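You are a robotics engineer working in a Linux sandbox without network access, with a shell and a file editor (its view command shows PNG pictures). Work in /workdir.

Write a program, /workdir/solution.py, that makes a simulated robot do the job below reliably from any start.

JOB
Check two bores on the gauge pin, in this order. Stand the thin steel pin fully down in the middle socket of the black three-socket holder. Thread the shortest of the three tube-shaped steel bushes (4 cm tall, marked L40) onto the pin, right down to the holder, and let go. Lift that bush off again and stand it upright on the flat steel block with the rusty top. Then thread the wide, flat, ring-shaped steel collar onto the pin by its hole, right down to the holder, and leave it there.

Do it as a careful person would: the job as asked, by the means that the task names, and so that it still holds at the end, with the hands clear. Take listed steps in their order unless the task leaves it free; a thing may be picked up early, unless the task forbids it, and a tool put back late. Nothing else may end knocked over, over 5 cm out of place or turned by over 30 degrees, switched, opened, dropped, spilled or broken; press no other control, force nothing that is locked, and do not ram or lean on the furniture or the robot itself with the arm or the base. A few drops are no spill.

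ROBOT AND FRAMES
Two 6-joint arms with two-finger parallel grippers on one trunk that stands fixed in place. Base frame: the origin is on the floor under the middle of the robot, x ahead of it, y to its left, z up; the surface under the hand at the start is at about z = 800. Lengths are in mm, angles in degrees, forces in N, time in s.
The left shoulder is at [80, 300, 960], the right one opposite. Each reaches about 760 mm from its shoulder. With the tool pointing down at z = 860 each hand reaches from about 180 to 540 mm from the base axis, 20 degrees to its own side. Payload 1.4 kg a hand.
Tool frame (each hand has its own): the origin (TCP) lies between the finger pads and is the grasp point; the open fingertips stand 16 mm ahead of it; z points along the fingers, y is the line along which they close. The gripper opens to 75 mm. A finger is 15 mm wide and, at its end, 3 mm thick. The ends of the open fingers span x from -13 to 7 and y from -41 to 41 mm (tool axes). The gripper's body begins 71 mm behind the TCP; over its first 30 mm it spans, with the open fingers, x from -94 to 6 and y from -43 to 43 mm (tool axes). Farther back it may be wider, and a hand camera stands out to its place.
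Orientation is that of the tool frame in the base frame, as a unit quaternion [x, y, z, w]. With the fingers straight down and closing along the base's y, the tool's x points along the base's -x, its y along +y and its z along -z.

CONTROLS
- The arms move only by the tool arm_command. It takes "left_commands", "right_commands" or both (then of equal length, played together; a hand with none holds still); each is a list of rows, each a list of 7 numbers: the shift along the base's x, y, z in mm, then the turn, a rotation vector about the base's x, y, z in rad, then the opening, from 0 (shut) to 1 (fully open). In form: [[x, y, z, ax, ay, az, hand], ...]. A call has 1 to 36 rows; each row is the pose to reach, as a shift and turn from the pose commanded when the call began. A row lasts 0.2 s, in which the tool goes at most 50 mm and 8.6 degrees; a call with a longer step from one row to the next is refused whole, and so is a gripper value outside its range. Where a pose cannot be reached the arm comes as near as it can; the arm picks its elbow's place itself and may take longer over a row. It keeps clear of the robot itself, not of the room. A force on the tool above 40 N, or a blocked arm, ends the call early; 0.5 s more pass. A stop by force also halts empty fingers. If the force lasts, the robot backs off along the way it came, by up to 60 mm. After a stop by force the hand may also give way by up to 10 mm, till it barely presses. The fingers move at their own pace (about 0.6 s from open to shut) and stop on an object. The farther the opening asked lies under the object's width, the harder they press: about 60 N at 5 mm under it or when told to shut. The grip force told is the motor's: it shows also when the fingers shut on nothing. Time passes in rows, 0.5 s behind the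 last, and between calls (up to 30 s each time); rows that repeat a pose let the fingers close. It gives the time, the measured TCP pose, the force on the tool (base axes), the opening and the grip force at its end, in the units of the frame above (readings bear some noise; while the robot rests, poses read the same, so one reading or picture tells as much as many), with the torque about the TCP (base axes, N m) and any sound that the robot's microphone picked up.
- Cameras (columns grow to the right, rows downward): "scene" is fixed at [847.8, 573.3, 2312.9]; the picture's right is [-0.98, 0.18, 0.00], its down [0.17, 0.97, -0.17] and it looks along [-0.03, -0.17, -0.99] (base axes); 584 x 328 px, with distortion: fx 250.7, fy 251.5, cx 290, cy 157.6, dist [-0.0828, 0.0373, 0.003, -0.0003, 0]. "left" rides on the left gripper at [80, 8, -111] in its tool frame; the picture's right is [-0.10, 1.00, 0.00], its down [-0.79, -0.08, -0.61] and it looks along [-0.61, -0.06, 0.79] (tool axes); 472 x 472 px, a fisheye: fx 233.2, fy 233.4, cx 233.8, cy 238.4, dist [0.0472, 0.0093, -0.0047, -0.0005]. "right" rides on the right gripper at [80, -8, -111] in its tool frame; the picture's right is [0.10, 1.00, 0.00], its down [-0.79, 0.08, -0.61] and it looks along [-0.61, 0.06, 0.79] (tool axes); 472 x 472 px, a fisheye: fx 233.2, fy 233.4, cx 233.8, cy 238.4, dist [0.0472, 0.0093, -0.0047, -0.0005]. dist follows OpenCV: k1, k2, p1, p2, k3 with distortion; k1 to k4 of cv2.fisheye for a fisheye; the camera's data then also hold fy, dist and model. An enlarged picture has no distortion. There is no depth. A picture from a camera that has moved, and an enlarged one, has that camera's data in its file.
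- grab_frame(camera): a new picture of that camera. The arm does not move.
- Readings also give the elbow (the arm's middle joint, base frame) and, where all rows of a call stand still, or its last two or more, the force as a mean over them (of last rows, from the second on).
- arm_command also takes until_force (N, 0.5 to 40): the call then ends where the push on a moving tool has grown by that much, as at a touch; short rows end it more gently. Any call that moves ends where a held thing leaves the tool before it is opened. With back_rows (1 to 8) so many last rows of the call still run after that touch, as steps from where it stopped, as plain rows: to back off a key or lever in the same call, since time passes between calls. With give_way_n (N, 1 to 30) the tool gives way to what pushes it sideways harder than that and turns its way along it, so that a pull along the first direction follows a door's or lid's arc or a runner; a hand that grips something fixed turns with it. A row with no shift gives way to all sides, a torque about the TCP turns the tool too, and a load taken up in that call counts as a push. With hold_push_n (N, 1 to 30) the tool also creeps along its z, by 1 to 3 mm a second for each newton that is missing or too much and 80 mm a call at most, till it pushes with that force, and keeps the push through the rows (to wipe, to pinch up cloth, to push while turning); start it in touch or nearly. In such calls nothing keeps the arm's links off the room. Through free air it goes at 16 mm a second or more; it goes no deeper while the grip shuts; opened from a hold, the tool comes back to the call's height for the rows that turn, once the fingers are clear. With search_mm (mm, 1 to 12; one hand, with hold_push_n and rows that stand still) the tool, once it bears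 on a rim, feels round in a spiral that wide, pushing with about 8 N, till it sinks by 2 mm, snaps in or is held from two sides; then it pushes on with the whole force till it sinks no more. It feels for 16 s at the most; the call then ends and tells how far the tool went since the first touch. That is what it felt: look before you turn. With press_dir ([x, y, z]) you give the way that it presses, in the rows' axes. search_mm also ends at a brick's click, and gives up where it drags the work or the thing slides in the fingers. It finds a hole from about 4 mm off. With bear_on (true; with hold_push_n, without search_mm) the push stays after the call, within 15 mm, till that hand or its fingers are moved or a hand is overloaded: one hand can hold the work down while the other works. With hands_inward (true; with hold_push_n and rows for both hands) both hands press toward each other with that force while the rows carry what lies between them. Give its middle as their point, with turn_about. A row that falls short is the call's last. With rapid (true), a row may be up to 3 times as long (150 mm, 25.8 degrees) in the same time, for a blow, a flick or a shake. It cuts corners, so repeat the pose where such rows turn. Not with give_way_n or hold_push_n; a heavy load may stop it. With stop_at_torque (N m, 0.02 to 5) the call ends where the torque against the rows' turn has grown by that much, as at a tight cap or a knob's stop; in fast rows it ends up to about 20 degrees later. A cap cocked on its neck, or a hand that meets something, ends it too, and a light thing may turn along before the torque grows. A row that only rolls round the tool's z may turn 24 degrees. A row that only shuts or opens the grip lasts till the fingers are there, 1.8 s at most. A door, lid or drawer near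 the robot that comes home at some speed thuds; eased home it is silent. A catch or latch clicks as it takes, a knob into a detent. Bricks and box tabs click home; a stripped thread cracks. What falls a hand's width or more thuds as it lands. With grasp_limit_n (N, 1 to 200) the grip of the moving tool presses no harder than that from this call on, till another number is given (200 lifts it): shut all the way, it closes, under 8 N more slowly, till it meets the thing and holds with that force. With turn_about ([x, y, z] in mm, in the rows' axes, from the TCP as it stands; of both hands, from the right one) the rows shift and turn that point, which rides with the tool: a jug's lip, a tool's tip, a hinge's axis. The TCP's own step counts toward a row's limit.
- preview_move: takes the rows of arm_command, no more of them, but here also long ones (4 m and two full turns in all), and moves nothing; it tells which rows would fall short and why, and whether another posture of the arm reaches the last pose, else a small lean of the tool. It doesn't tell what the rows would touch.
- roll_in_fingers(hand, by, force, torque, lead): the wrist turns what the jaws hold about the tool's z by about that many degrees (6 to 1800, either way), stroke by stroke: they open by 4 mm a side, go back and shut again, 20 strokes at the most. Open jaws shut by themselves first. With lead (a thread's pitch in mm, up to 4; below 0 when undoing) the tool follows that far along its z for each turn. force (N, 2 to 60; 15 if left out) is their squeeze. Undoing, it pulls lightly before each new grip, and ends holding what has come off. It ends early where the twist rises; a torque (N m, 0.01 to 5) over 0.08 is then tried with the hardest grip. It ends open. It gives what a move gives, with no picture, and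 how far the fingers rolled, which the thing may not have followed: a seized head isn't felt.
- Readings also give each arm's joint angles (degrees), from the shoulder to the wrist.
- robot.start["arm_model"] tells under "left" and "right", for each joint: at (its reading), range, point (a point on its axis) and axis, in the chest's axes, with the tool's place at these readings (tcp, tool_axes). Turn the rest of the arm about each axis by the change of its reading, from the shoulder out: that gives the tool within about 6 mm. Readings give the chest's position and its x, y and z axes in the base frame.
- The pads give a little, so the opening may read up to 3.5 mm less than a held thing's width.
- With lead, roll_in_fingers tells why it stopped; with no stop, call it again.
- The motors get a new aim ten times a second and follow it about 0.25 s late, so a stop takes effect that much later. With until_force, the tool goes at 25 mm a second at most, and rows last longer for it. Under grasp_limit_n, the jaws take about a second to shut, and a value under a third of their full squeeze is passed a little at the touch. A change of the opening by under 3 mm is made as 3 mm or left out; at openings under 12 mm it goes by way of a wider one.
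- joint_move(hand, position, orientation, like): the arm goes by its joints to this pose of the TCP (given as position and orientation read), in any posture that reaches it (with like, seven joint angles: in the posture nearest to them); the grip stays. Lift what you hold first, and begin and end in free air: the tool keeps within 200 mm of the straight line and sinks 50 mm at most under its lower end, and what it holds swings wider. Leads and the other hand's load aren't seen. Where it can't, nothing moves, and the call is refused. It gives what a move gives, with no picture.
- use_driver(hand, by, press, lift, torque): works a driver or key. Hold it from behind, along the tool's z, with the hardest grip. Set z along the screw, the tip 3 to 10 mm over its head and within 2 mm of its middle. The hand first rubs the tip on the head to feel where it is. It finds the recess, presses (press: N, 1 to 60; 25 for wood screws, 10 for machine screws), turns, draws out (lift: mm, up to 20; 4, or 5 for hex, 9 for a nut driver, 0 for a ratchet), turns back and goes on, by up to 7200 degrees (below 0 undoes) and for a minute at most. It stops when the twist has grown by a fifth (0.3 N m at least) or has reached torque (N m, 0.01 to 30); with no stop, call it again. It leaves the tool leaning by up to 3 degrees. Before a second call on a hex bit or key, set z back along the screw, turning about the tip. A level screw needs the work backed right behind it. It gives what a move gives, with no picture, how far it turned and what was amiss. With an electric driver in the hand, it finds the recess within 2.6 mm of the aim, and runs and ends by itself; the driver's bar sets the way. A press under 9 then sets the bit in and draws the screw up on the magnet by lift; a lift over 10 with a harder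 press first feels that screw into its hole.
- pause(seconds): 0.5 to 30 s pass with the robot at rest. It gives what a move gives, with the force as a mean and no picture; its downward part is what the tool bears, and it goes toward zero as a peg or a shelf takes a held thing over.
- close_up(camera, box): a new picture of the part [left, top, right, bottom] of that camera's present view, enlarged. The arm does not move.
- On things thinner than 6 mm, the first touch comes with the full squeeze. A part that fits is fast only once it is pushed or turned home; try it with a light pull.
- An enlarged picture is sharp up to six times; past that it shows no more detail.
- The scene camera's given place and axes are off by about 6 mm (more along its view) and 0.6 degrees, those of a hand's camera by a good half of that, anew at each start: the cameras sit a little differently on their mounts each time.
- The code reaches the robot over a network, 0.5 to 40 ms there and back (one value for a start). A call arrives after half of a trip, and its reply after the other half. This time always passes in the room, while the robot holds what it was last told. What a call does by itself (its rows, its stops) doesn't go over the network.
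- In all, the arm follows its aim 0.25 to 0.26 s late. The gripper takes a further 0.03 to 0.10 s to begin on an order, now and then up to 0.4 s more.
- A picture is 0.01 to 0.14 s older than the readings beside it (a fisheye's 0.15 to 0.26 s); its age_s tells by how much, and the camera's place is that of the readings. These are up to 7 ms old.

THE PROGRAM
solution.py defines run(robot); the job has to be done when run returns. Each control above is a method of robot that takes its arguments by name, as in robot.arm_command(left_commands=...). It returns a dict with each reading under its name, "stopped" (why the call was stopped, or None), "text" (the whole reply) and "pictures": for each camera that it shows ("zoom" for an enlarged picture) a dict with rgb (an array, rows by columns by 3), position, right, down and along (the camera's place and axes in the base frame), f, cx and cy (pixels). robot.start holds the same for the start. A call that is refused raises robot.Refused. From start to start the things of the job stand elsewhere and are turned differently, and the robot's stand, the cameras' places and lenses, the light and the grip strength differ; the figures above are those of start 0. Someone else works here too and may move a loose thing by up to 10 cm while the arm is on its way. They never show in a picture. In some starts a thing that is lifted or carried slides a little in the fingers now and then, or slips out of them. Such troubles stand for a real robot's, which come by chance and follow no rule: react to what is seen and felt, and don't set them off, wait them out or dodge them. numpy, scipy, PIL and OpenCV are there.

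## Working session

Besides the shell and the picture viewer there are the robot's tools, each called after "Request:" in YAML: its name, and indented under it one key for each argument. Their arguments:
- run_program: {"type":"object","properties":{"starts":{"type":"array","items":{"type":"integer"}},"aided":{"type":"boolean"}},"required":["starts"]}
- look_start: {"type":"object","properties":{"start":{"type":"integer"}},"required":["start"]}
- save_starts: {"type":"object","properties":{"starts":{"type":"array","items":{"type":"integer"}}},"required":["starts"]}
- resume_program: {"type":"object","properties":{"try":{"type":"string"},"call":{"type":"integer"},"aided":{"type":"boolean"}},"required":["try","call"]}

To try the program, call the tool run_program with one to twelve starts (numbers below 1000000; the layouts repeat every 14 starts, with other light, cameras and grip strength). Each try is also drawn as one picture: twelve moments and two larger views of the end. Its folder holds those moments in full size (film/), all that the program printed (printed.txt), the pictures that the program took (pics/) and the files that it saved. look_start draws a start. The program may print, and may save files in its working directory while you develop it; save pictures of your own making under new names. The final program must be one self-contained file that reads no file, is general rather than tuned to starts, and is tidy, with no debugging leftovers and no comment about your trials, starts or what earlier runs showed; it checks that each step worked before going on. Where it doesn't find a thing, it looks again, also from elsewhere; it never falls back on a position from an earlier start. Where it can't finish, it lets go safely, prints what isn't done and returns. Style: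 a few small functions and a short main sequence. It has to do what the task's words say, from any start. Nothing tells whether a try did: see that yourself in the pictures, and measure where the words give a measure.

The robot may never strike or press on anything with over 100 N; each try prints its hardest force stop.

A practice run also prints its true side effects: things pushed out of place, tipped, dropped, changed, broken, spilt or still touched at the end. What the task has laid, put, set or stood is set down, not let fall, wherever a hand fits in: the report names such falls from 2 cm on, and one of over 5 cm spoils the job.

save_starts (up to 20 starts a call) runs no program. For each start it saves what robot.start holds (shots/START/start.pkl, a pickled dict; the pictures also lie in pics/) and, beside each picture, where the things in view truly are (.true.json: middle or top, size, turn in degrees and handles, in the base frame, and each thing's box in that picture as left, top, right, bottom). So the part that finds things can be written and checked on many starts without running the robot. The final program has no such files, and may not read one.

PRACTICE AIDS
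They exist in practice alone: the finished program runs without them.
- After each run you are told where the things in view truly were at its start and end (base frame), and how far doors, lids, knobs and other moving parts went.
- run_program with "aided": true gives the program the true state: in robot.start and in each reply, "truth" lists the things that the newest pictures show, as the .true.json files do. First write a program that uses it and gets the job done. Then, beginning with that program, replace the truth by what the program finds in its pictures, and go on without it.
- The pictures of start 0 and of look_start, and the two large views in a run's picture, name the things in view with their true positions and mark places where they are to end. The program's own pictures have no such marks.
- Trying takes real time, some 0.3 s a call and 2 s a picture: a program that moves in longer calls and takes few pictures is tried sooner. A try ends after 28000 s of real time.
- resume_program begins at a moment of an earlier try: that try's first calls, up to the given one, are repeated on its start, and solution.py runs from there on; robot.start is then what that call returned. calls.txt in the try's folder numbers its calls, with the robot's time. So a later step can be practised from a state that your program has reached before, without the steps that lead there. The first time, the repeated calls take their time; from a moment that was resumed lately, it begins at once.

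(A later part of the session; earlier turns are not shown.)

```bash
cd /workdir && ls runs/046_start204 runs/046_start204/film; ls runs/046_start204/pics | wc -l; cat runs/046_start204/printed.txt; cut -c1-200 runs/046_start204/calls.txt | head -130
```

```text
runs/046_start204:
calls.txt
film
film.png
pics
printed.txt
solution.py

runs/046_start204/film:
00_0s.png
01_35s.png
02_51s.png
03_73s.png
04_92s.png
05_121s.png
06_144s.png
07_180s.png
08_210s.png
09_281s.png
10_342s.png
11_434s.png
286
Trouble: the pin doesn't catch in the socket
Trouble: the holder is not where it seemed to be
Trouble: the pin doesn't catch in the socket
Done.
1 2.4 s arm_command
2 3.4 s pause
3 3.4 s close_up
4 6.4 s arm_command
5 7.4 s pause
6 7.4 s close_up
7 9.2 s arm_command
8 10.2 s pause
9 11.4 s arm_command
10 12.4 s pause
11 12.4 s close_up
12 12.4 s close_up
13 12.4 s close_up
14 29.3 s arm_command
15 30.3 s pause
16 30.3 s close_up
17 33.2 s arm_command
18 34.1 s arm_command
19 35.0 s arm_command
20 36.0 s arm_command
21 36.0 s close_up
22 37.7 s arm_command
23 38.6 s arm_command
24 39.6 s arm_command
25 40.5 s arm_command
26 40.5 s close_up
27 41.6 s arm_command
28 42.6 s arm_command
29 43.5 s arm_command
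30 44.4 s arm_command
31 44.4 s close_up
32 45.8 s arm_command
33 48.5 s arm_command
34 48.5 s close_up
35 51.2 s arm_command
36 52.3 s pause
37 52.3 s close_up
38 54.3 s close_up
39 54.7 s close_up
40 56.6 s arm_command
41 56.6 s close_up
42 58.6 s arm_command
43 58.6 s close_up
44 60.3 s arm_command
45 60.3 s close_up
46 62.0 s arm_command
47 62.0 s close_up
48 64.0 s arm_command
49 64.0 s close_up
50 66.0 s arm_command
51 66.0 s close_up
52 67.9 s arm_command
53 67.9 s close_up
54 69.8 s arm_command
55 69.8 s close_up
56 71.5 s arm_command
57 71.5 s close_up
58 73.2 s arm_command
59 73.2 s close_up
60 74.6 s arm_command
61 74.6 s close_up
62 76.0 s arm_command
63 76.0 s close_up
64 77.7 s arm_command
65 77.7 s close_up
66 79.3 s arm_command
67 79.3 s close_up
68 81.0 s arm_command
69 81.0 s close_up
70 82.6 s arm_command
71 82.6 s close_up
72 84.3 s arm_command
73 84.3 s close_up
74 85.8 s arm_command
75 85.9 s close_up
76 87.6 s arm_command
77 87.6 s close_up
78 89.0 s pause
79 91.5 s arm_command
80 92.5 s pause
81 93.5 s pause
82 94.5 s arm_command
83 94.5 s close_up
84 96.2 s arm_command
85 97.2 s pause
86 97.2 s close_up
87 100.9 s pause
88 101.8 s arm_command
89 102.8 s pause
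90 103.7 s arm_command
91 106.7 s arm_command
92 107.7 s pause
93 108.8 s arm_command
94 109.8 s pause
95 109.8 s close_up
96 109.8 s close_up
97 109.8 s close_up
98 121.3 s close_up
99 124.7 s arm_command
100 125.7 s pause
101 125.7 s close_up
102 128.3 s close_up
103 128.7 s close_up
104 130.8 s arm_command
105 130.8 s close_up
106 132.7 s arm_command
107 132.7 s close_up
108 134.6 s arm_command
109 134.6 s close_up
110 136.3 s arm_command
111 136.3 s close_up
112 138.3 s arm_command
113 138.3 s close_up
114 140.2 s arm_command
115 140.2 s close_up
116 142.1 s arm_command
117 142.1 s close_up
118 144.0 s arm_command
119 144.0 s close_up
120 145.5 s arm_command
121 145.5 s close_up
122 147.5 s arm_command
123 147.5 s close_up
124 149.2 s arm_command
125 149.2 s close_up
126 150.9 s arm_command
127 150.9 s close_up
128 152.6 s arm_command
129 152.7 s close_up
130 154.3 s arm_command
```

```bash
cd /workdir && cat src/b_arm.py
```

```text
# -------------------------------------------------------------------- arms

def tool_axes(yaw, pitch):
    """Fingers down, leaning outward by pitch, heading along yaw (degrees)."""
    return Rotation.from_euler("yz", [180 - pitch, yaw], degrees=True).as_matrix()


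def hand_points(gap):
    """Points on the fingers (gap mm apart), the body and the camera, in tool axes."""
    y = gap / 2
    rims = [[(6.5, y + 22, -50), (6.5, y + 7, -9), (6.5, y + 3, 16), (-6.5, y + 3, 16),
             (-36, y + 12, -25), (-90, y + 22, -45), (-94, 0, -71)],
            [(6.5, y, 16), (-6.5, y, 16), (-36, y, -25), (-90, y, -45)],
            [(60, 28, -95), (100, 28, -95), (100, 0, -95)],
            [(100, 28, -95), (100, 28, -130), (100, 0, -130)]]
    points = np.vstack([line(p, q)[::4, :3] for rim in rims for p, q in zip(rim, rim[1:])])
    return np.vstack([points, points * [1, -1, 1]])


OPEN_HAND = hand_points(75)


def by_ends(grip):
    return abs(grip[1, 2]) > 0.7


def width_in(shape, grip):
    """A thing's width between the fingers."""
    return shape.height if by_ends(grip) else 2 * shape.radius


def gap_for(shape, grip, cramped=False):
    return min(75, width_in(shape, grip) + (10 if cramped else 24))


def aloft(hand, grip):
    """The pose above the hand's in which hand and load clear everything on the table."""
    lowest = min(carry(hand, OPEN_HAND)[:, 2].min(), (hand @ grip)[2, 3])
    return moved(hand, UP * max(0, SAFE - lowest))


class Chain:
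    """An arm's kinematics, for many poses at once."""

    def __init__(self, start, side):
        model, chest = start["arm_model"][side], np.array(start["chest position"])
        self.free = np.ptp(model["range"], axis=1) > 0
        self.home, self.limits = (np.radians(model[key])[self.free] for key in ("at", "range"))
        self.points = np.array(model["point"])[self.free] + chest
        self.axes = np.array(model["axis"])[self.free]
        self.tool = pose(model["tcp"] + chest, np.transpose(model["tool_axes"]))

    def forward(self, joints):
        """Tool positions, rotations and Jacobians (a radian counts as 200 mm)."""
        rotation, shift = np.tile(np.eye(3), (len(joints), 1, 1)), np.zeros((len(joints), 3))
        axes, points = [], []
        for axis, point, angles in zip(self.axes, self.points, (joints - self.home).T):
            axes.append(rotation @ axis)
            points.append(rotation @ point + shift)
            rotation = rotation @ turn(np.outer(angles, axis))
            shift = points[-1] - rotation @ point
        tip = rotation @ self.tool[:3, 3] + shift
        jacobian = np.dstack([np.c_[np.cross(a, tip - p), 200 * a] for a, p in zip(axes, points)])
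        return tip, rotation @ self.tool[:3, :3], jacobian

    def strain(self, positions, rotations):
        """A cost per pose: near 0 if it is easy to reach, large if out of reach."""
        joints = np.tile(self.home, (len(positions), 1))
        for _ in range(25):
            tip, rotation, jacobian = self.forward(joints)
            twist = Rotation.from_matrix(rotations @ rotation.swapaxes(1, 2)).as_rotvec()
            miss, back = np.c_[positions - tip, 200 * twist], jacobian.swapaxes(1, 2)
            step = np.linalg.solve(back @ jacobian + 100 * np.eye(6), back @ miss[..., None])[..., 0]
            step /= np.maximum(1, abs(step).max(1, keepdims=True) / 0.4)
            joints = np.clip(joints + step, *self.limits.T)
        room = np.degrees(abs(joints[..., None] - self.limits).min(2))
        wanted = np.array([10, 10, 65, 20, 20, 15])
        return 2 * norm(miss, axis=1) + 15 * (np.maximum(0, 1 - room / wanted) ** 2).sum(1)


class Arm:
    """An arm whose pose is its reading, corrected by what its camera last saw."""

    def __init__(self, robot, side):
        self.robot, self.side, self.reply = robot, side, robot.start
        self.sign = 1 if side == "left" else -1
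        self.chain, self.lens = Chain(robot.start, side), robot.start["pictures"][side]
        self.offset, self.lean = np.zeros(3), np.eye(3)
        self.mount = inv(self.pose) @ camera_pose(self.lens)
        self.gap, self.held, self.grip = 75, None, None
        self.failures = 0  # how often in this step it did not get at the thing

    def read(self, name):
        return np.array(self.reply[f"{self.side}_{name}"])

    @property
    def pose(self):
        rotation = Rotation.from_quat(self.read("orientation")).as_matrix()
        return pose(self.read("position") + self.offset, self.lean @ rotation)

    @property
    def load(self):
        """The pose of the thing in the fingers."""
        return self.pose @ self.grip

    def holds(self):
        """Whether the fingers stand as far apart as the thing in them is wide."""
        return abs(self.read("gripper_width") + 1 - width_in(self.held, self.grip)) < 3

    def fell_short(self):
        """Whether the last move ended at a pose that the arm can't take."""
        return "out of reach" in self.reply["text"]

    def correct(self, seen, true):
        """Take in that what was seen at one pose truly is at another."""
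        fix, before = true @ inv(seen), self.pose[:3, 3]
        self.offset = self.offset + carry(fix, before) - before
        self.lean = fix[:3, :3] @ self.lean
        note("total", self.offset, np.degrees(turn_between(np.eye(4), self.lean)), quiet=norm(turn_between(np.eye(4), self.lean)) < 0.1)
        if self.lean[2, 2] < np.cos(np.radians(12)):
            raise Trouble(f"the {self.side} camera's pictures don't agree with the arm's readings")

    def strain(self, goals):
        return self.chain.strain(goals[:, :3, 3] - self.offset, self.lean.T @ goals[:, :3, :3])

    def follow(self, *goals, step=40):
        """Move along straight lines through the goals, by up to step mm a row."""
        start, rows = self.pose, [np.zeros(6)]
        for goal in goals:
            last, end = rows[-1], np.r_[goal[:3, 3] - start[:3, 3], turn_between(start, goal)]
            count = int(max(norm((end - last)[:3]) / step, norm((end - last)[3:]) / 0.12)) + 1
            rows += list(np.linspace(last, end, count + 1)[1:])
        commands = [[*map(float, row), self.gap / 75] for row in rows[1:] + rows[-1:]][:36]
        self.reply = self.robot.arm_command(**{f"{self.side}_commands": commands})
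        if self.reply["stopped"]:
            raise Trouble(f"the {self.side} arm was stopped: {self.reply['stopped']}")

    def reach(self, goal, step=10):
        """Move to a goal and make up for the lag of the soft joints; a vain push is taken back."""
        push, twist = np.zeros((2, 3))
        for _ in range(4):
            self.follow(goal, step=step)
            miss = (goal - self.pose)[:3, 3]
            if norm(miss) < 1.2 or self.fell_short():
                break
            push, twist = push + miss, twist + turn_between(self.pose, goal)
            if norm(push) > 30:
                note("vain", push, miss)
                return self.follow(moved(self.pose, -push, -twist), step=step)

    def jaws(self, gap):
        self.gap = gap
        self.follow(self.pose)

    def aloft(self, goal):
        return aloft(goal, self.grip if self.held else np.eye(4))

    def heading(self, point):
        """The direction from the shoulder to a point."""
        return np.arctan2(*(point - self.chain.points[0])[1::-1])

    def rest(self):
        for _ in range(5):
            before = self.read("position")
            self.reply = self.robot.pause(seconds=0.5)
            if norm(self.read("position") - before) < 1:
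                break

    def travel(self, goal):
        """Go over the things to above a goal; a wide turn goes by way of an easy posture."""
        if norm(turn_between(self.pose, goal)) > 1.9:
            way = (self.pose + goal)[:3, 3] / 2
            easy = pose(way, tool_axes(np.degrees(self.heading(way)), 25))
            self.follow(self.aloft(self.pose), moved(self.aloft(easy), 20 * UP), step=30)
        goal = self.aloft(goal)
        self.follow(self.aloft(self.pose), goal, step=30)
        if self.fell_short() and max(apart(self.pose, goal), 200 * norm(turn_between(self.pose, goal))) > 50:
            self.unwind()
            self.follow(goal, step=30)
        self.rest()

    def unwind(self):
        """Draw in and up, and go by the joints to the posture of the start."""
        note("unwind", self.side, self.read("joint angles"))
        self.follow(moved(self.pose, turn(UP * self.heading(self.pose[:3, 3])) @ [-50, 0, 50]), step=10)
        (x, y, z), orientation, joints = (list(map(float, self.robot.start[f"{self.side}_{name}"]))
                                          for name in ("position", "orientation", "joint angles"))
        self.reply = self.robot.joint_move(hand=self.side, position=[x - 40, y, z + 90],
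                                           orientation=orientation, like=joints)

    def park(self):
        """Clear the fixed camera's view; a load stays over the table."""
        x, y = (350, 340) if self.held else (230, 400)
        self.travel(pose([x, y * self.sign, 960], tool_axes(30 * self.sign, 0)))

    def view(self, things, margin):
        """An enlarged picture of the things and of margin mm around them."""
        camera = self.pose @ self.mount
        local = np.vstack([carry(inv(camera) @ where, shape.edges((inv(where) @ camera)[:3, 3])[:, :3])
                           for shape, where in things])
        aside = norm(local[:, :2], axis=1, keepdims=True) + 1e-6
        pixels = self.lens["f"] * np.arctan2(aside, local[:, 2:]) * local[:, :2] / aside
        pixels += [self.lens["cx"], self.lens["cy"]]
        half = np.ptp(pixels, axis=0).max() / 2 + self.lens["f"] * margin / norm(local, axis=1).mean()
        half = np.clip(half, 40, 130)
        middle = np.clip((pixels.min(0) + pixels.max(0)) / 2, half + 10, len(self.lens["rgb"]) - half - 10)
        return View(zoom(self.robot, self.side, middle - half, middle + half), camera)

    def calibrate(self):
        """Find how the camera truly sits on the hand, from the fingers in its picture."""
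        view = self.view([(Fingers(), self.pose)], 3)
        quality, fingers = view.find(Fingers(), self.pose, (5, 0.5), 8)
        if quality > FOUND:
            self.mount = inv(fingers) @ view.camera
```

```bash
cd /workdir && cat src/c_bench.py; cat tmp/wrapper.py; cat dev.py
```

```text
# --------------------------------------------------------------- the bench

class Bench:
    """Where the things are, and the two arms."""

    def __init__(self, robot):
        self.robot = robot
        self.arms = [Arm(robot, "left"), Arm(robot, "right")]
        self.places = {}  # things on the table: their poses
        self.seats = {}  # things on a base: the base and the height over its foot
        self.others = []  # further bushes and the stub's neck, as obstacles
        self.misses = []  # finds that proved wrong
        self.before = None  # the scene before the present step
        self.vacant = {}  # where things were first taken from the table
        self.refuge = None  # where the held thing can be left

    def where(self, shape):
        if shape not in self.seats:
            return self.places[shape]
        base, height = self.seats[shape]
        return moved(self.places[base], UP * height)

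    def obstacles(self, but):
        return self.others + [(shape, self.where(shape))
                              for shape in {*self.places, *self.seats} - {but}]

    def distances(self, shape, points):
        """The points' distances from each thing other than this one."""
        return np.array([other.distance(carry(inv(at), points)) for other, at in self.obstacles(shape)])

    def forget(self, shape):
        self.places.pop(shape, None)
        self.seats.pop(shape, None)

    def views(self, scene):
        """The fixed camera's view, then the free hands' views from place after place."""
        yield scene, (10, 2)
        for arm in (arm for arm in self.arms if not arm.held):
            for x, y in ((380, 240), (450, 220), (450, 50), (380, 30)):
                arm.travel(pose([x, y * arm.sign, 980], tool_axes(-10 * arm.sign, 20)))
                yield arm.view([(BLOCK, upright(x + 20, y * arm.sign))], 100), (15, 4)
            arm.park()

    def survey(self, *wanted):
        """Find the things on the table anew, looking on until the wanted ones are there."""
        for arm in self.arms:
            arm.park()
        scene = scene_view(self.robot)
        busy = {*self.seats, *(arm.held for arm in self.arms)}
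        wanted = {*wanted, *(base for base, _ in self.seats.values())} - busy
        finds = [(0.5, shape, where) for shape, where in self.places.items()]
        for tube in wanted & {PIN, BUSH, COLLAR} if self.before else ():
            finds += self.rated(tube, scene.scan_fallen(tube, (10, 2), self.before))
        self.before = self.before or scene
        for view, slack in self.views(scene):
            bushes = view.scan(BUSH, slack)
            finds += [(0, LONG_BUSH, where) for score, where in bushes if score > 0.5]
            for shape in {HOLDER, BLOCK, STUB, PIN, COLLAR, BUSH} - busy:
                finds += self.rated(shape, bushes if shape is BUSH else view.scan(shape, slack))
            self.sort_out(finds)
            for ring in wanted & {BUSH, COLLAR} if HOLDER in self.places else ():
                on_pin = moved(self.where(HOLDER), UP * HOLDER.height)
                if scene.find(ring, on_pin, (6, 1), 12, 20)[0] > 0.5:
                    self.forget(ring)
                    self.seats[ring] = HOLDER, HOLDER.height
            note("survey", {s.name: w[:2, 3].round().tolist() + ["lying"] * int(lies(w)) for s, w in self.places.items()}, [w[:2, 3].round().tolist() for s, w in self.others], [s.name for s in self.seats], view=view, fits=self.places.items())
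            if wanted <= {*self.places, *self.seats}:
                return
        raise Trouble("not found: " + ", ".join(shape.name for shape in wanted - {*self.places}))

    def rated(self, shape, finds):
        """The finds worth trying, rated down where they are far off or have proved wrong."""
        for score, where in finds:
            doubt = 0.15 * sum(other is shape and abs(abs(at[2, 2]) - abs(where[2, 2])) < 0.2
                               and apart(at, where) < 35 for other, at in self.misses)
            if score > max(0.5, 0.4 + doubt):
                yield score - doubt - norm(where[:2, 3]) / 4000, shape, where

    def sort_out(self, finds):
        """Give each shape its best find that is clear of the others, the bases first."""
        self.places, self.others = {}, []
        for _, shape, where in sorted(finds, key=lambda find: (isinstance(find[1], Tube), -find[0])):
            where = settled(shape, where)
            foot = np.r_[middle(shape, where)[:2], TABLE + 5]
            if shape in self.places or any(other.distance(carry(inv(at), foot)) < 8
                                           for other, at in [*self.places.items(), *self.others]):
                continue
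            if shape is not LONG_BUSH:
                self.places[shape] = where
            if shape in (LONG_BUSH, STUB):
                self.others.append((LONG_BUSH, where))

    def best_pose(self, arm, shape, where, grip):
        """The cost and the hand's pose that best hold a round thing at a place."""
        hand, foot = where @ inv(grip), where[:3, 3]
        goals, asides = hand[None], 0
        if not lies(where):
            asides = np.radians(np.arange(-130, 131, 10))
            spins = arm.heading(foot) + asides - yaw_of(hand) + np.pi
            goals = np.array([swung(hand, foot, UP * spin) for spin in spins])
        cost = self.cost(arm, shape, goals, grip) + 2 * asides ** 2
        return cost.min(), goals[cost.argmin()]

    def cost(self, arm, shape, goals, grip):
        """How hard each pose of the hand is to reach, and how near it comes to other things."""
        above = np.array([aloft(goal, grip) for goal in goals])
        cost = arm.strain(np.vstack([goals, above])).reshape(2, -1).max(0)
        body = OPEN_HAND[OPEN_HAND[:, 2] < -20]
        cost += [10 * np.exp((TABLE - carry(goal, body)[:, 2].min()) / 8) for goal in goals]
        cost += 10 * np.exp(-np.maximum(self.room(shape, goals, gap_for(shape, grip)), -2) / 5).sum(0)
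        narrow = self.room(shape, goals, gap_for(shape, grip, cramped=True))
        return cost + 30 * np.clip(2 - narrow, 0, 10).sum(0)

    def room(self, shape, goals, gap):
        """The hand's distance from each other thing, in each of its poses."""
        points = hand_points(gap)
        points = np.array([carry(goal, points) for goal in goals])
        return self.distances(shape, points).min(2)

    def plan(self, shape, where, target):
        """The cost, arm and grip that best serve both to pick a thing and to put it."""
        options = []
        for arm, grip in product(self.arms, grips(shape, where, target)):
            costs = (self.best_pose(arm, shape, where, grip)[0],
                     self.best_pose(arm, shape, target, leaned(shape, grip, target))[0])
            options.append((sum(costs) + awkwardness(grip) + 8 * arm.failures, arm, grip))
        return min(options, key=lambda option: option[0])

    def rescue(self, shape, poses):
        """Which of a fallen thing's possible poses to go by, and where to take it.

        It is stood up if the hand can turn so far, else laid where that is easy.
        """
        handy = [upright(max(430, self.where(HOLDER)[0, 3]), y) for y in (250, -250)]
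        spots = [self.roomy(shape, spot) for spot in (*self.vacant.values(), *handy)]
        options = [(self.plan(shape, where, spot)[0], where, spot)
                   for where, spot in product(filter(lies, poses), spots)]
        if all(option[0] > 35 for option in options):
            for spot, yaw in product(spots, np.radians(np.arange(0, 360, 20))):
                laid = lying(shape, *spot[:2, 3], yaw)
                onward = self.plan(shape, laid, spot)[0]
                for where in poses:
                    first = self.plan(shape, where, laid)[0] if onward < 30 else 1000
                    options.append((first + onward, where, laid))
        return min(options, key=lambda option: option[0])[1:]

    def roomy(self, shape, spot):
        """The place with the most room close to a spot, no nearer to the table's edge."""
        near = SPOTS[(norm(SPOTS - spot[:3, 3], axis=1) < 70) & (SPOTS[:, 0] > spot[0, 3] - 15)]
        room = self.distances(shape, near).min(0)
        return pose(near[np.argmax(np.minimum(room, 90) - norm(near - spot[:3, 3], axis=1) / 4)])

    def landmark(self, shape):
        """What is easiest to make out at a thing: its base, a box that it lies against, or itself."""
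        if shape in self.seats:
            return self.seats[shape][0]
        where = self.where(shape)
        for other, at in self.places.items() if lies(where) or leans(where) else ():
            if isinstance(other, Box) and other.distance(carry(inv(at), middle(shape, where))) < 50:
                return other
        return shape

    def spot(self, arm, shape):
        """A first, wide look at a thing after travelling there."""
        where = self.where(shape)
        view = arm.view([(shape, where)], 50)
        quality, seen = view.find(shape, where, (7, 3), 55, 160)
        if shape is HOLDER:
            about = upright(0, 0, np.pi, 0)
            other = view.fit(shape, seen @ about, (3, 2))
            if other[0] > quality:
                (quality, seen), where = other, where @ about
        note("spot", shape.name, quality, view=view, fits=[(shape, seen)], diff=(where, seen))
        if quality < FOUND or abs(middle(shape, seen) - middle(shape, where))[2] > 25:
            self.misses.append((shape, self.places.pop(shape)))
            raise Trouble(f"the {shape.name} is not where it seemed to be")
        self.places[shape] = where if apart(where, seen) < 35 else settled(shape, seen)
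        arm.correct(seen, stood(shape, self.where(shape), seen))

    def look(self, arm, shape, load=True):
        """Correct the arm's pose by a thing close by, and its grip by the thing it holds."""
        things = [(shape, self.where(shape))]
        if arm.held and load:
            things.append((arm.held, arm.load))
        view = arm.view(things, 8)
        seen = [track(view, s, where, wider=s is shape) for s, where in things]
        note("look", np.array([view.fit(s, w, (.1, .1))[0] for (s, _), w in zip(things, seen)]), view=view, fits=[(s, w) for (s, _), w in zip(things, seen)], diffs=[(a[1], b) for a, b in zip(things, seen)])
        if arm.held and load:
            arm.grip = inv(arm.pose) @ seen[1]
        arm.correct(seen[0], stood(shape, things[0][1], seen[0]))


def grips(shape, where, target):
    """The poses that a thing may have in the fingers on its way to a target.

    A lying thing is taken with the fingertips: aslant to be stood up,
    across its middle or by its two ends to be laid elsewhere.
    One that is upside down is taken aslant to be laid on its side.
    """
    height, shy, rolls = GRIP_HEIGHT[shape], 0, [0]
    pitches = range(0, 56 if shape is BUSH else 46, 5)
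    if lies(where):
        height, shy, pitches = shape.height * 2 / 3, abs(19.5 - shape.radius), (-50, -45)
        if lies(target):
            height, pitches, rolls = shape.height / 2, (-90, -75, -60, -45), (0, np.pi / 2)
    elif not stands(where):
        height, pitches = shape.height - height, (-135, -130)
    hands = [pose(UP * (height + max(0, pitch - 46)), turn([roll, 0, 0]) @ tool_axes(0, pitch))
             for pitch, roll in product(pitches, rolls)]
    return [inv(hand @ pose(-UP * shy)) for hand in hands]


def pitch_of(grip):
    """How far the fingers lean outward when the thing in them is upright."""
    return np.degrees(np.copysign(np.arccos(np.clip(-grip[2, 2], -1, 1)), -grip[0, 2]))


def awkwardness(grip):
    """A cost for grips that give the camera a flat view of the table, or none of the tube's faces."""
    pitch = pitch_of(grip)
    return abs(pitch) / 20 + max(0, pitch - 45) + 40 * by_ends(grip)


def leaned(shape, grip, target):
    """The grip to plan with, so that a thing comes to its target leaning where that helps.

    The pin enters its tight socket aslant; a wider tube that is put on the table
    drops flat by itself, which keeps a steep hand off the table.
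    """
    if lies(target):
        lean = max(0, -120 - pitch_of(grip))
    elif target[2, 3] > TABLE:
        lean = 10 * (shape is PIN)
    else:
        lean = (np.clip(pitch_of(grip), -30, 40) - pitch_of(grip)) * (shape is not PIN)
    return moved(grip, 0, [0, np.radians(lean), 0])


def stood(shape, where, seen):
    """A thing's place, with a round thing turned as it was seen."""
    return pose(where[:3, 3], righted(seen, where[:3, 2])[:3, :3]) if isinstance(shape, Tube) else where


def track(view, shape, guess, wider):
    """A thing's pose near a guess; after a poor fit it may be sought more widely."""
    quality, seen = view.find(shape, guess, (3, 2), 10, 20)
    if wider and quality < 0.6:
        other = view.find(shape, guess, (7, 3), 15, 100)
        note("wider", shape.name, quality, other[0], diff=(seen, other[1]))
        if other[0] > quality + 0.08:
            quality, seen = other
    if quality < FOUND:
        note("lost", shape.name, quality, view=view, fits=[(shape, seen)], diff=(guess, seen))
        raise Trouble(f"lost sight of the {shape.name}")
    return seen
import sys; sys.path.insert(0,'/workdir')
import dev,time
NS=dev.load()
def run(robot):
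    R=dev.Rec(robot); t=time.time()
    try: NS['run'](R)
    finally: R.save(); print(round(time.time()-t),dev.STATE['n'])
"""development harness: loads src/*.py into one namespace with a note() logger"""
import sys,time,pickle,glob,numpy as np,cv2
np.set_printoptions(precision=2, suppress=True, linewidth=200)
NS={}; SHOTS=[]; STATE={'n':0,'clock':0}
def fmt(a): return '%.2f'%a if isinstance(a,(float,np.floating)) else str(a)
def note(*a,quiet=False,view=None,fits=(),diff=None,diffs=()):
    if quiet: return
    out=[fmt(x) for x in a]
    for w,s in list(diffs)+([diff] if diff else []):
        out.append('d%s r%s'%((s[:3,3]-w[:3,3]).round(1),np.degrees(NS['turn_between'](w,s)).round(1)))
    if view is not None:
        im=view.rgb.astype(np.uint8).copy()
        for sh,w in fits:
            for u,v in view.outline(sh,w)[1]:
                if abs(u)+abs(v)<1e4: cv2.circle(im,(int(u*8),int(v*8)),6,(0,255,0),-1,cv2.LINE_AA,3)
        cv2.putText(im,'%d %s'%(STATE['n'],' '.join(out[:3]))[:40],(4,14),0,.5,(255,255,0)); cv2.imwrite('v%03d.jpg'%STATE['n'],im[:,:,::-1])
        SHOTS.append((STATE['n'],view.rgb.astype(np.uint8),view.camera,view.f,view.centre,[(sh.name,w) for sh,w in fits],[w for w,_ in list(diffs)+([diff] if diff else [])]))
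    print('[%d %.0fs]'%(STATE['n'],STATE['clock']),*out,file=open('notes.txt','a'))
def load(extra=''):
    src=''.join(open(f).read() for f in sorted(glob.glob('/workdir/src/[a-z]_*.py')))+extra
    NS.clear(); NS['note']=note; exec(compile(src,'job','exec'),NS); return NS
class Rec:
    def __init__(s,robot):
        s.r=robot; s.start=robot.start; s.log=[('start',{},robot.start)]; s.Refused=robot.Refused; STATE['n']=0; SHOTS.clear()
    def __getattr__(s,n):
        f=getattr(s.r,n)
        def g(**k):
            t=time.time(); r=f(**k); STATE[n]=STATE.get(n,0)+time.time()-t; STATE['n']+=1; STATE['clock']=r.get('clock',STATE['clock'])
            s.log.append((n,k,{a:b for a,b in r.items() if a!='pictures' or k.get('camera')=='scene'})); return r
        return g
    def save(s):
        pickle.dump(s.log,open('log.pkl','wb')); pickle.dump(SHOTS,open('shots.pkl','wb'))
def shots(run): return {s[0]:s for s in pickle.load(open(glob.glob(f'/workdir/runs/{run}*/shots.pkl')[0],'rb'))}
def toview(s): return NS['View']({'rgb':s[1],'f':s[3],'cx':s[4][0],'cy':s[4][1]},s[2])
def shape(name): return next(v for v in [*NS.values(),*NS['BUSHES']] if getattr(v,'name',None)==name)
def crop(v,fits,centre,half,k):
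    u,w=v.project(np.array(centre)).astype(int); P=np.pad(v.rgb.astype(np.uint8),((half*2,)*2,(half*2,)*2,(0,0)))
    im=cv2.resize(P[w+half:w+3*half,u+half:u+3*half],None,fx=k,fy=k,interpolation=cv2.INTER_CUBIC)
    for sh,O in fits:
        for a,b in (v.outline(sh,O)[1]-[u-half,w-half]+.5)*k-.5: cv2.circle(im,(int(a*8),int(b*8)),8,(0,255,0),-1,cv2.LINE_AA,3)
    return im
```

View /workdir/runs/046_start204/film.png

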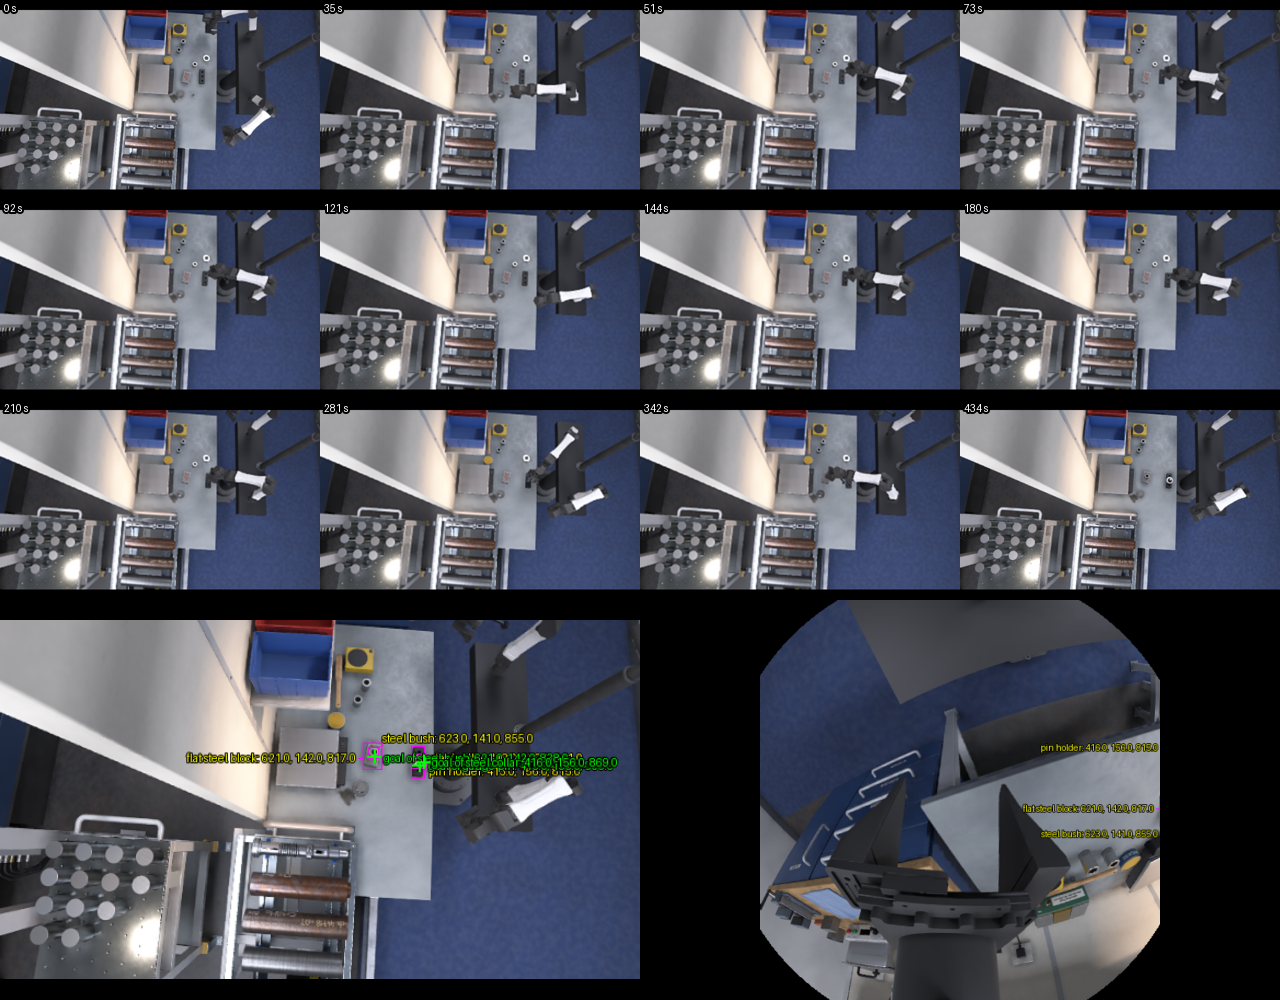

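```bash
cd /workdir && cp solution.py tmp/final_046.py && cp -r src tmp/src_v9 && cp tmp/wrapper.py solution.py
```

```text
(no output)
```

Request:
run_program:
  starts: [204]

```text
start 204: the program ran to its end; ended at 424 s after 330 calls; force stops 0; side effects: pin holder was pushed out of place; picture: runs/047_start204/film.png
truly, at the start (base frame, mm): gauge pin middle [557.0, 298.0, 830.0], turned 126.0 degrees; middle pin socket top [480.0, 122.0, 806.0], turned -90.0 degrees; steel bush middle [551.0, 18.0, 820.0], turned -105.0 degrees; front middle pallet nest top [1523.0, 865.0, 820.0], turned -90.0 degrees; flat steel block middle [621.0, 142.0, 817.0], turned -100.0 degrees; steel collar middle [444.0, -54.0, 811.0], turned 82.0 degrees; steel bush middle [665.0, -183.0, 830.0], turned -84.0 degrees; field meter middle [700.0, -313.0, 821.0], turned -90.0 degrees; steel bush middle [700.0, -103.0, 825.0], turned -92.0 degrees; wire brush middle [790.0, -198.0, 820.0], turned -88.0 degrees; pin holder middle [480.0, 122.0, 815.0], turned -90.0 degrees; demagnetiser switch middle [839.0, -344.0, 836.0], turned to -22.0 degrees (shut -22.0, open 22.0); height gauge middle [640.0, -670.0, 1047.0], turned -90.0 degrees
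truly, at the end (base frame, mm): gauge pin middle [418.0, 162.0, 836.0], turned 85.0 degrees; middle pin socket top [419.0, 161.0, 806.0], turned -94.0 degrees; steel bush middle [621.0, 140.0, 855.0], turned -60.0 degrees; front middle pallet nest top [1523.0, 865.0, 820.0], turned -90.0 degrees; flat steel block middle [621.0, 142.0, 817.0], turned -100.0 degrees; steel collar middle [420.0, 162.0, 841.0], turned 121.0 degrees; pin holder middle [419.0, 161.0, 815.0], turned -94.0 degrees
truly, parts that move: demagnetiser switch turns from -22 (shut) to 22 (open) degrees: -22 at the start, -22 to -22 on the way, -22 at the end; field meter on key slides from 0 (shut) to 2 (open) mm: -0 at the start, -0 to -0 on the way, -0 at the end; tare key slides from 0 (shut) to 2 (open) mm: -0 at the start, -0 to -0 on the way, -0 at the end
Trouble: the pin doesn't catch in the socket
Trouble: the pin doesn't catch in the socket
Done.
550 330
```

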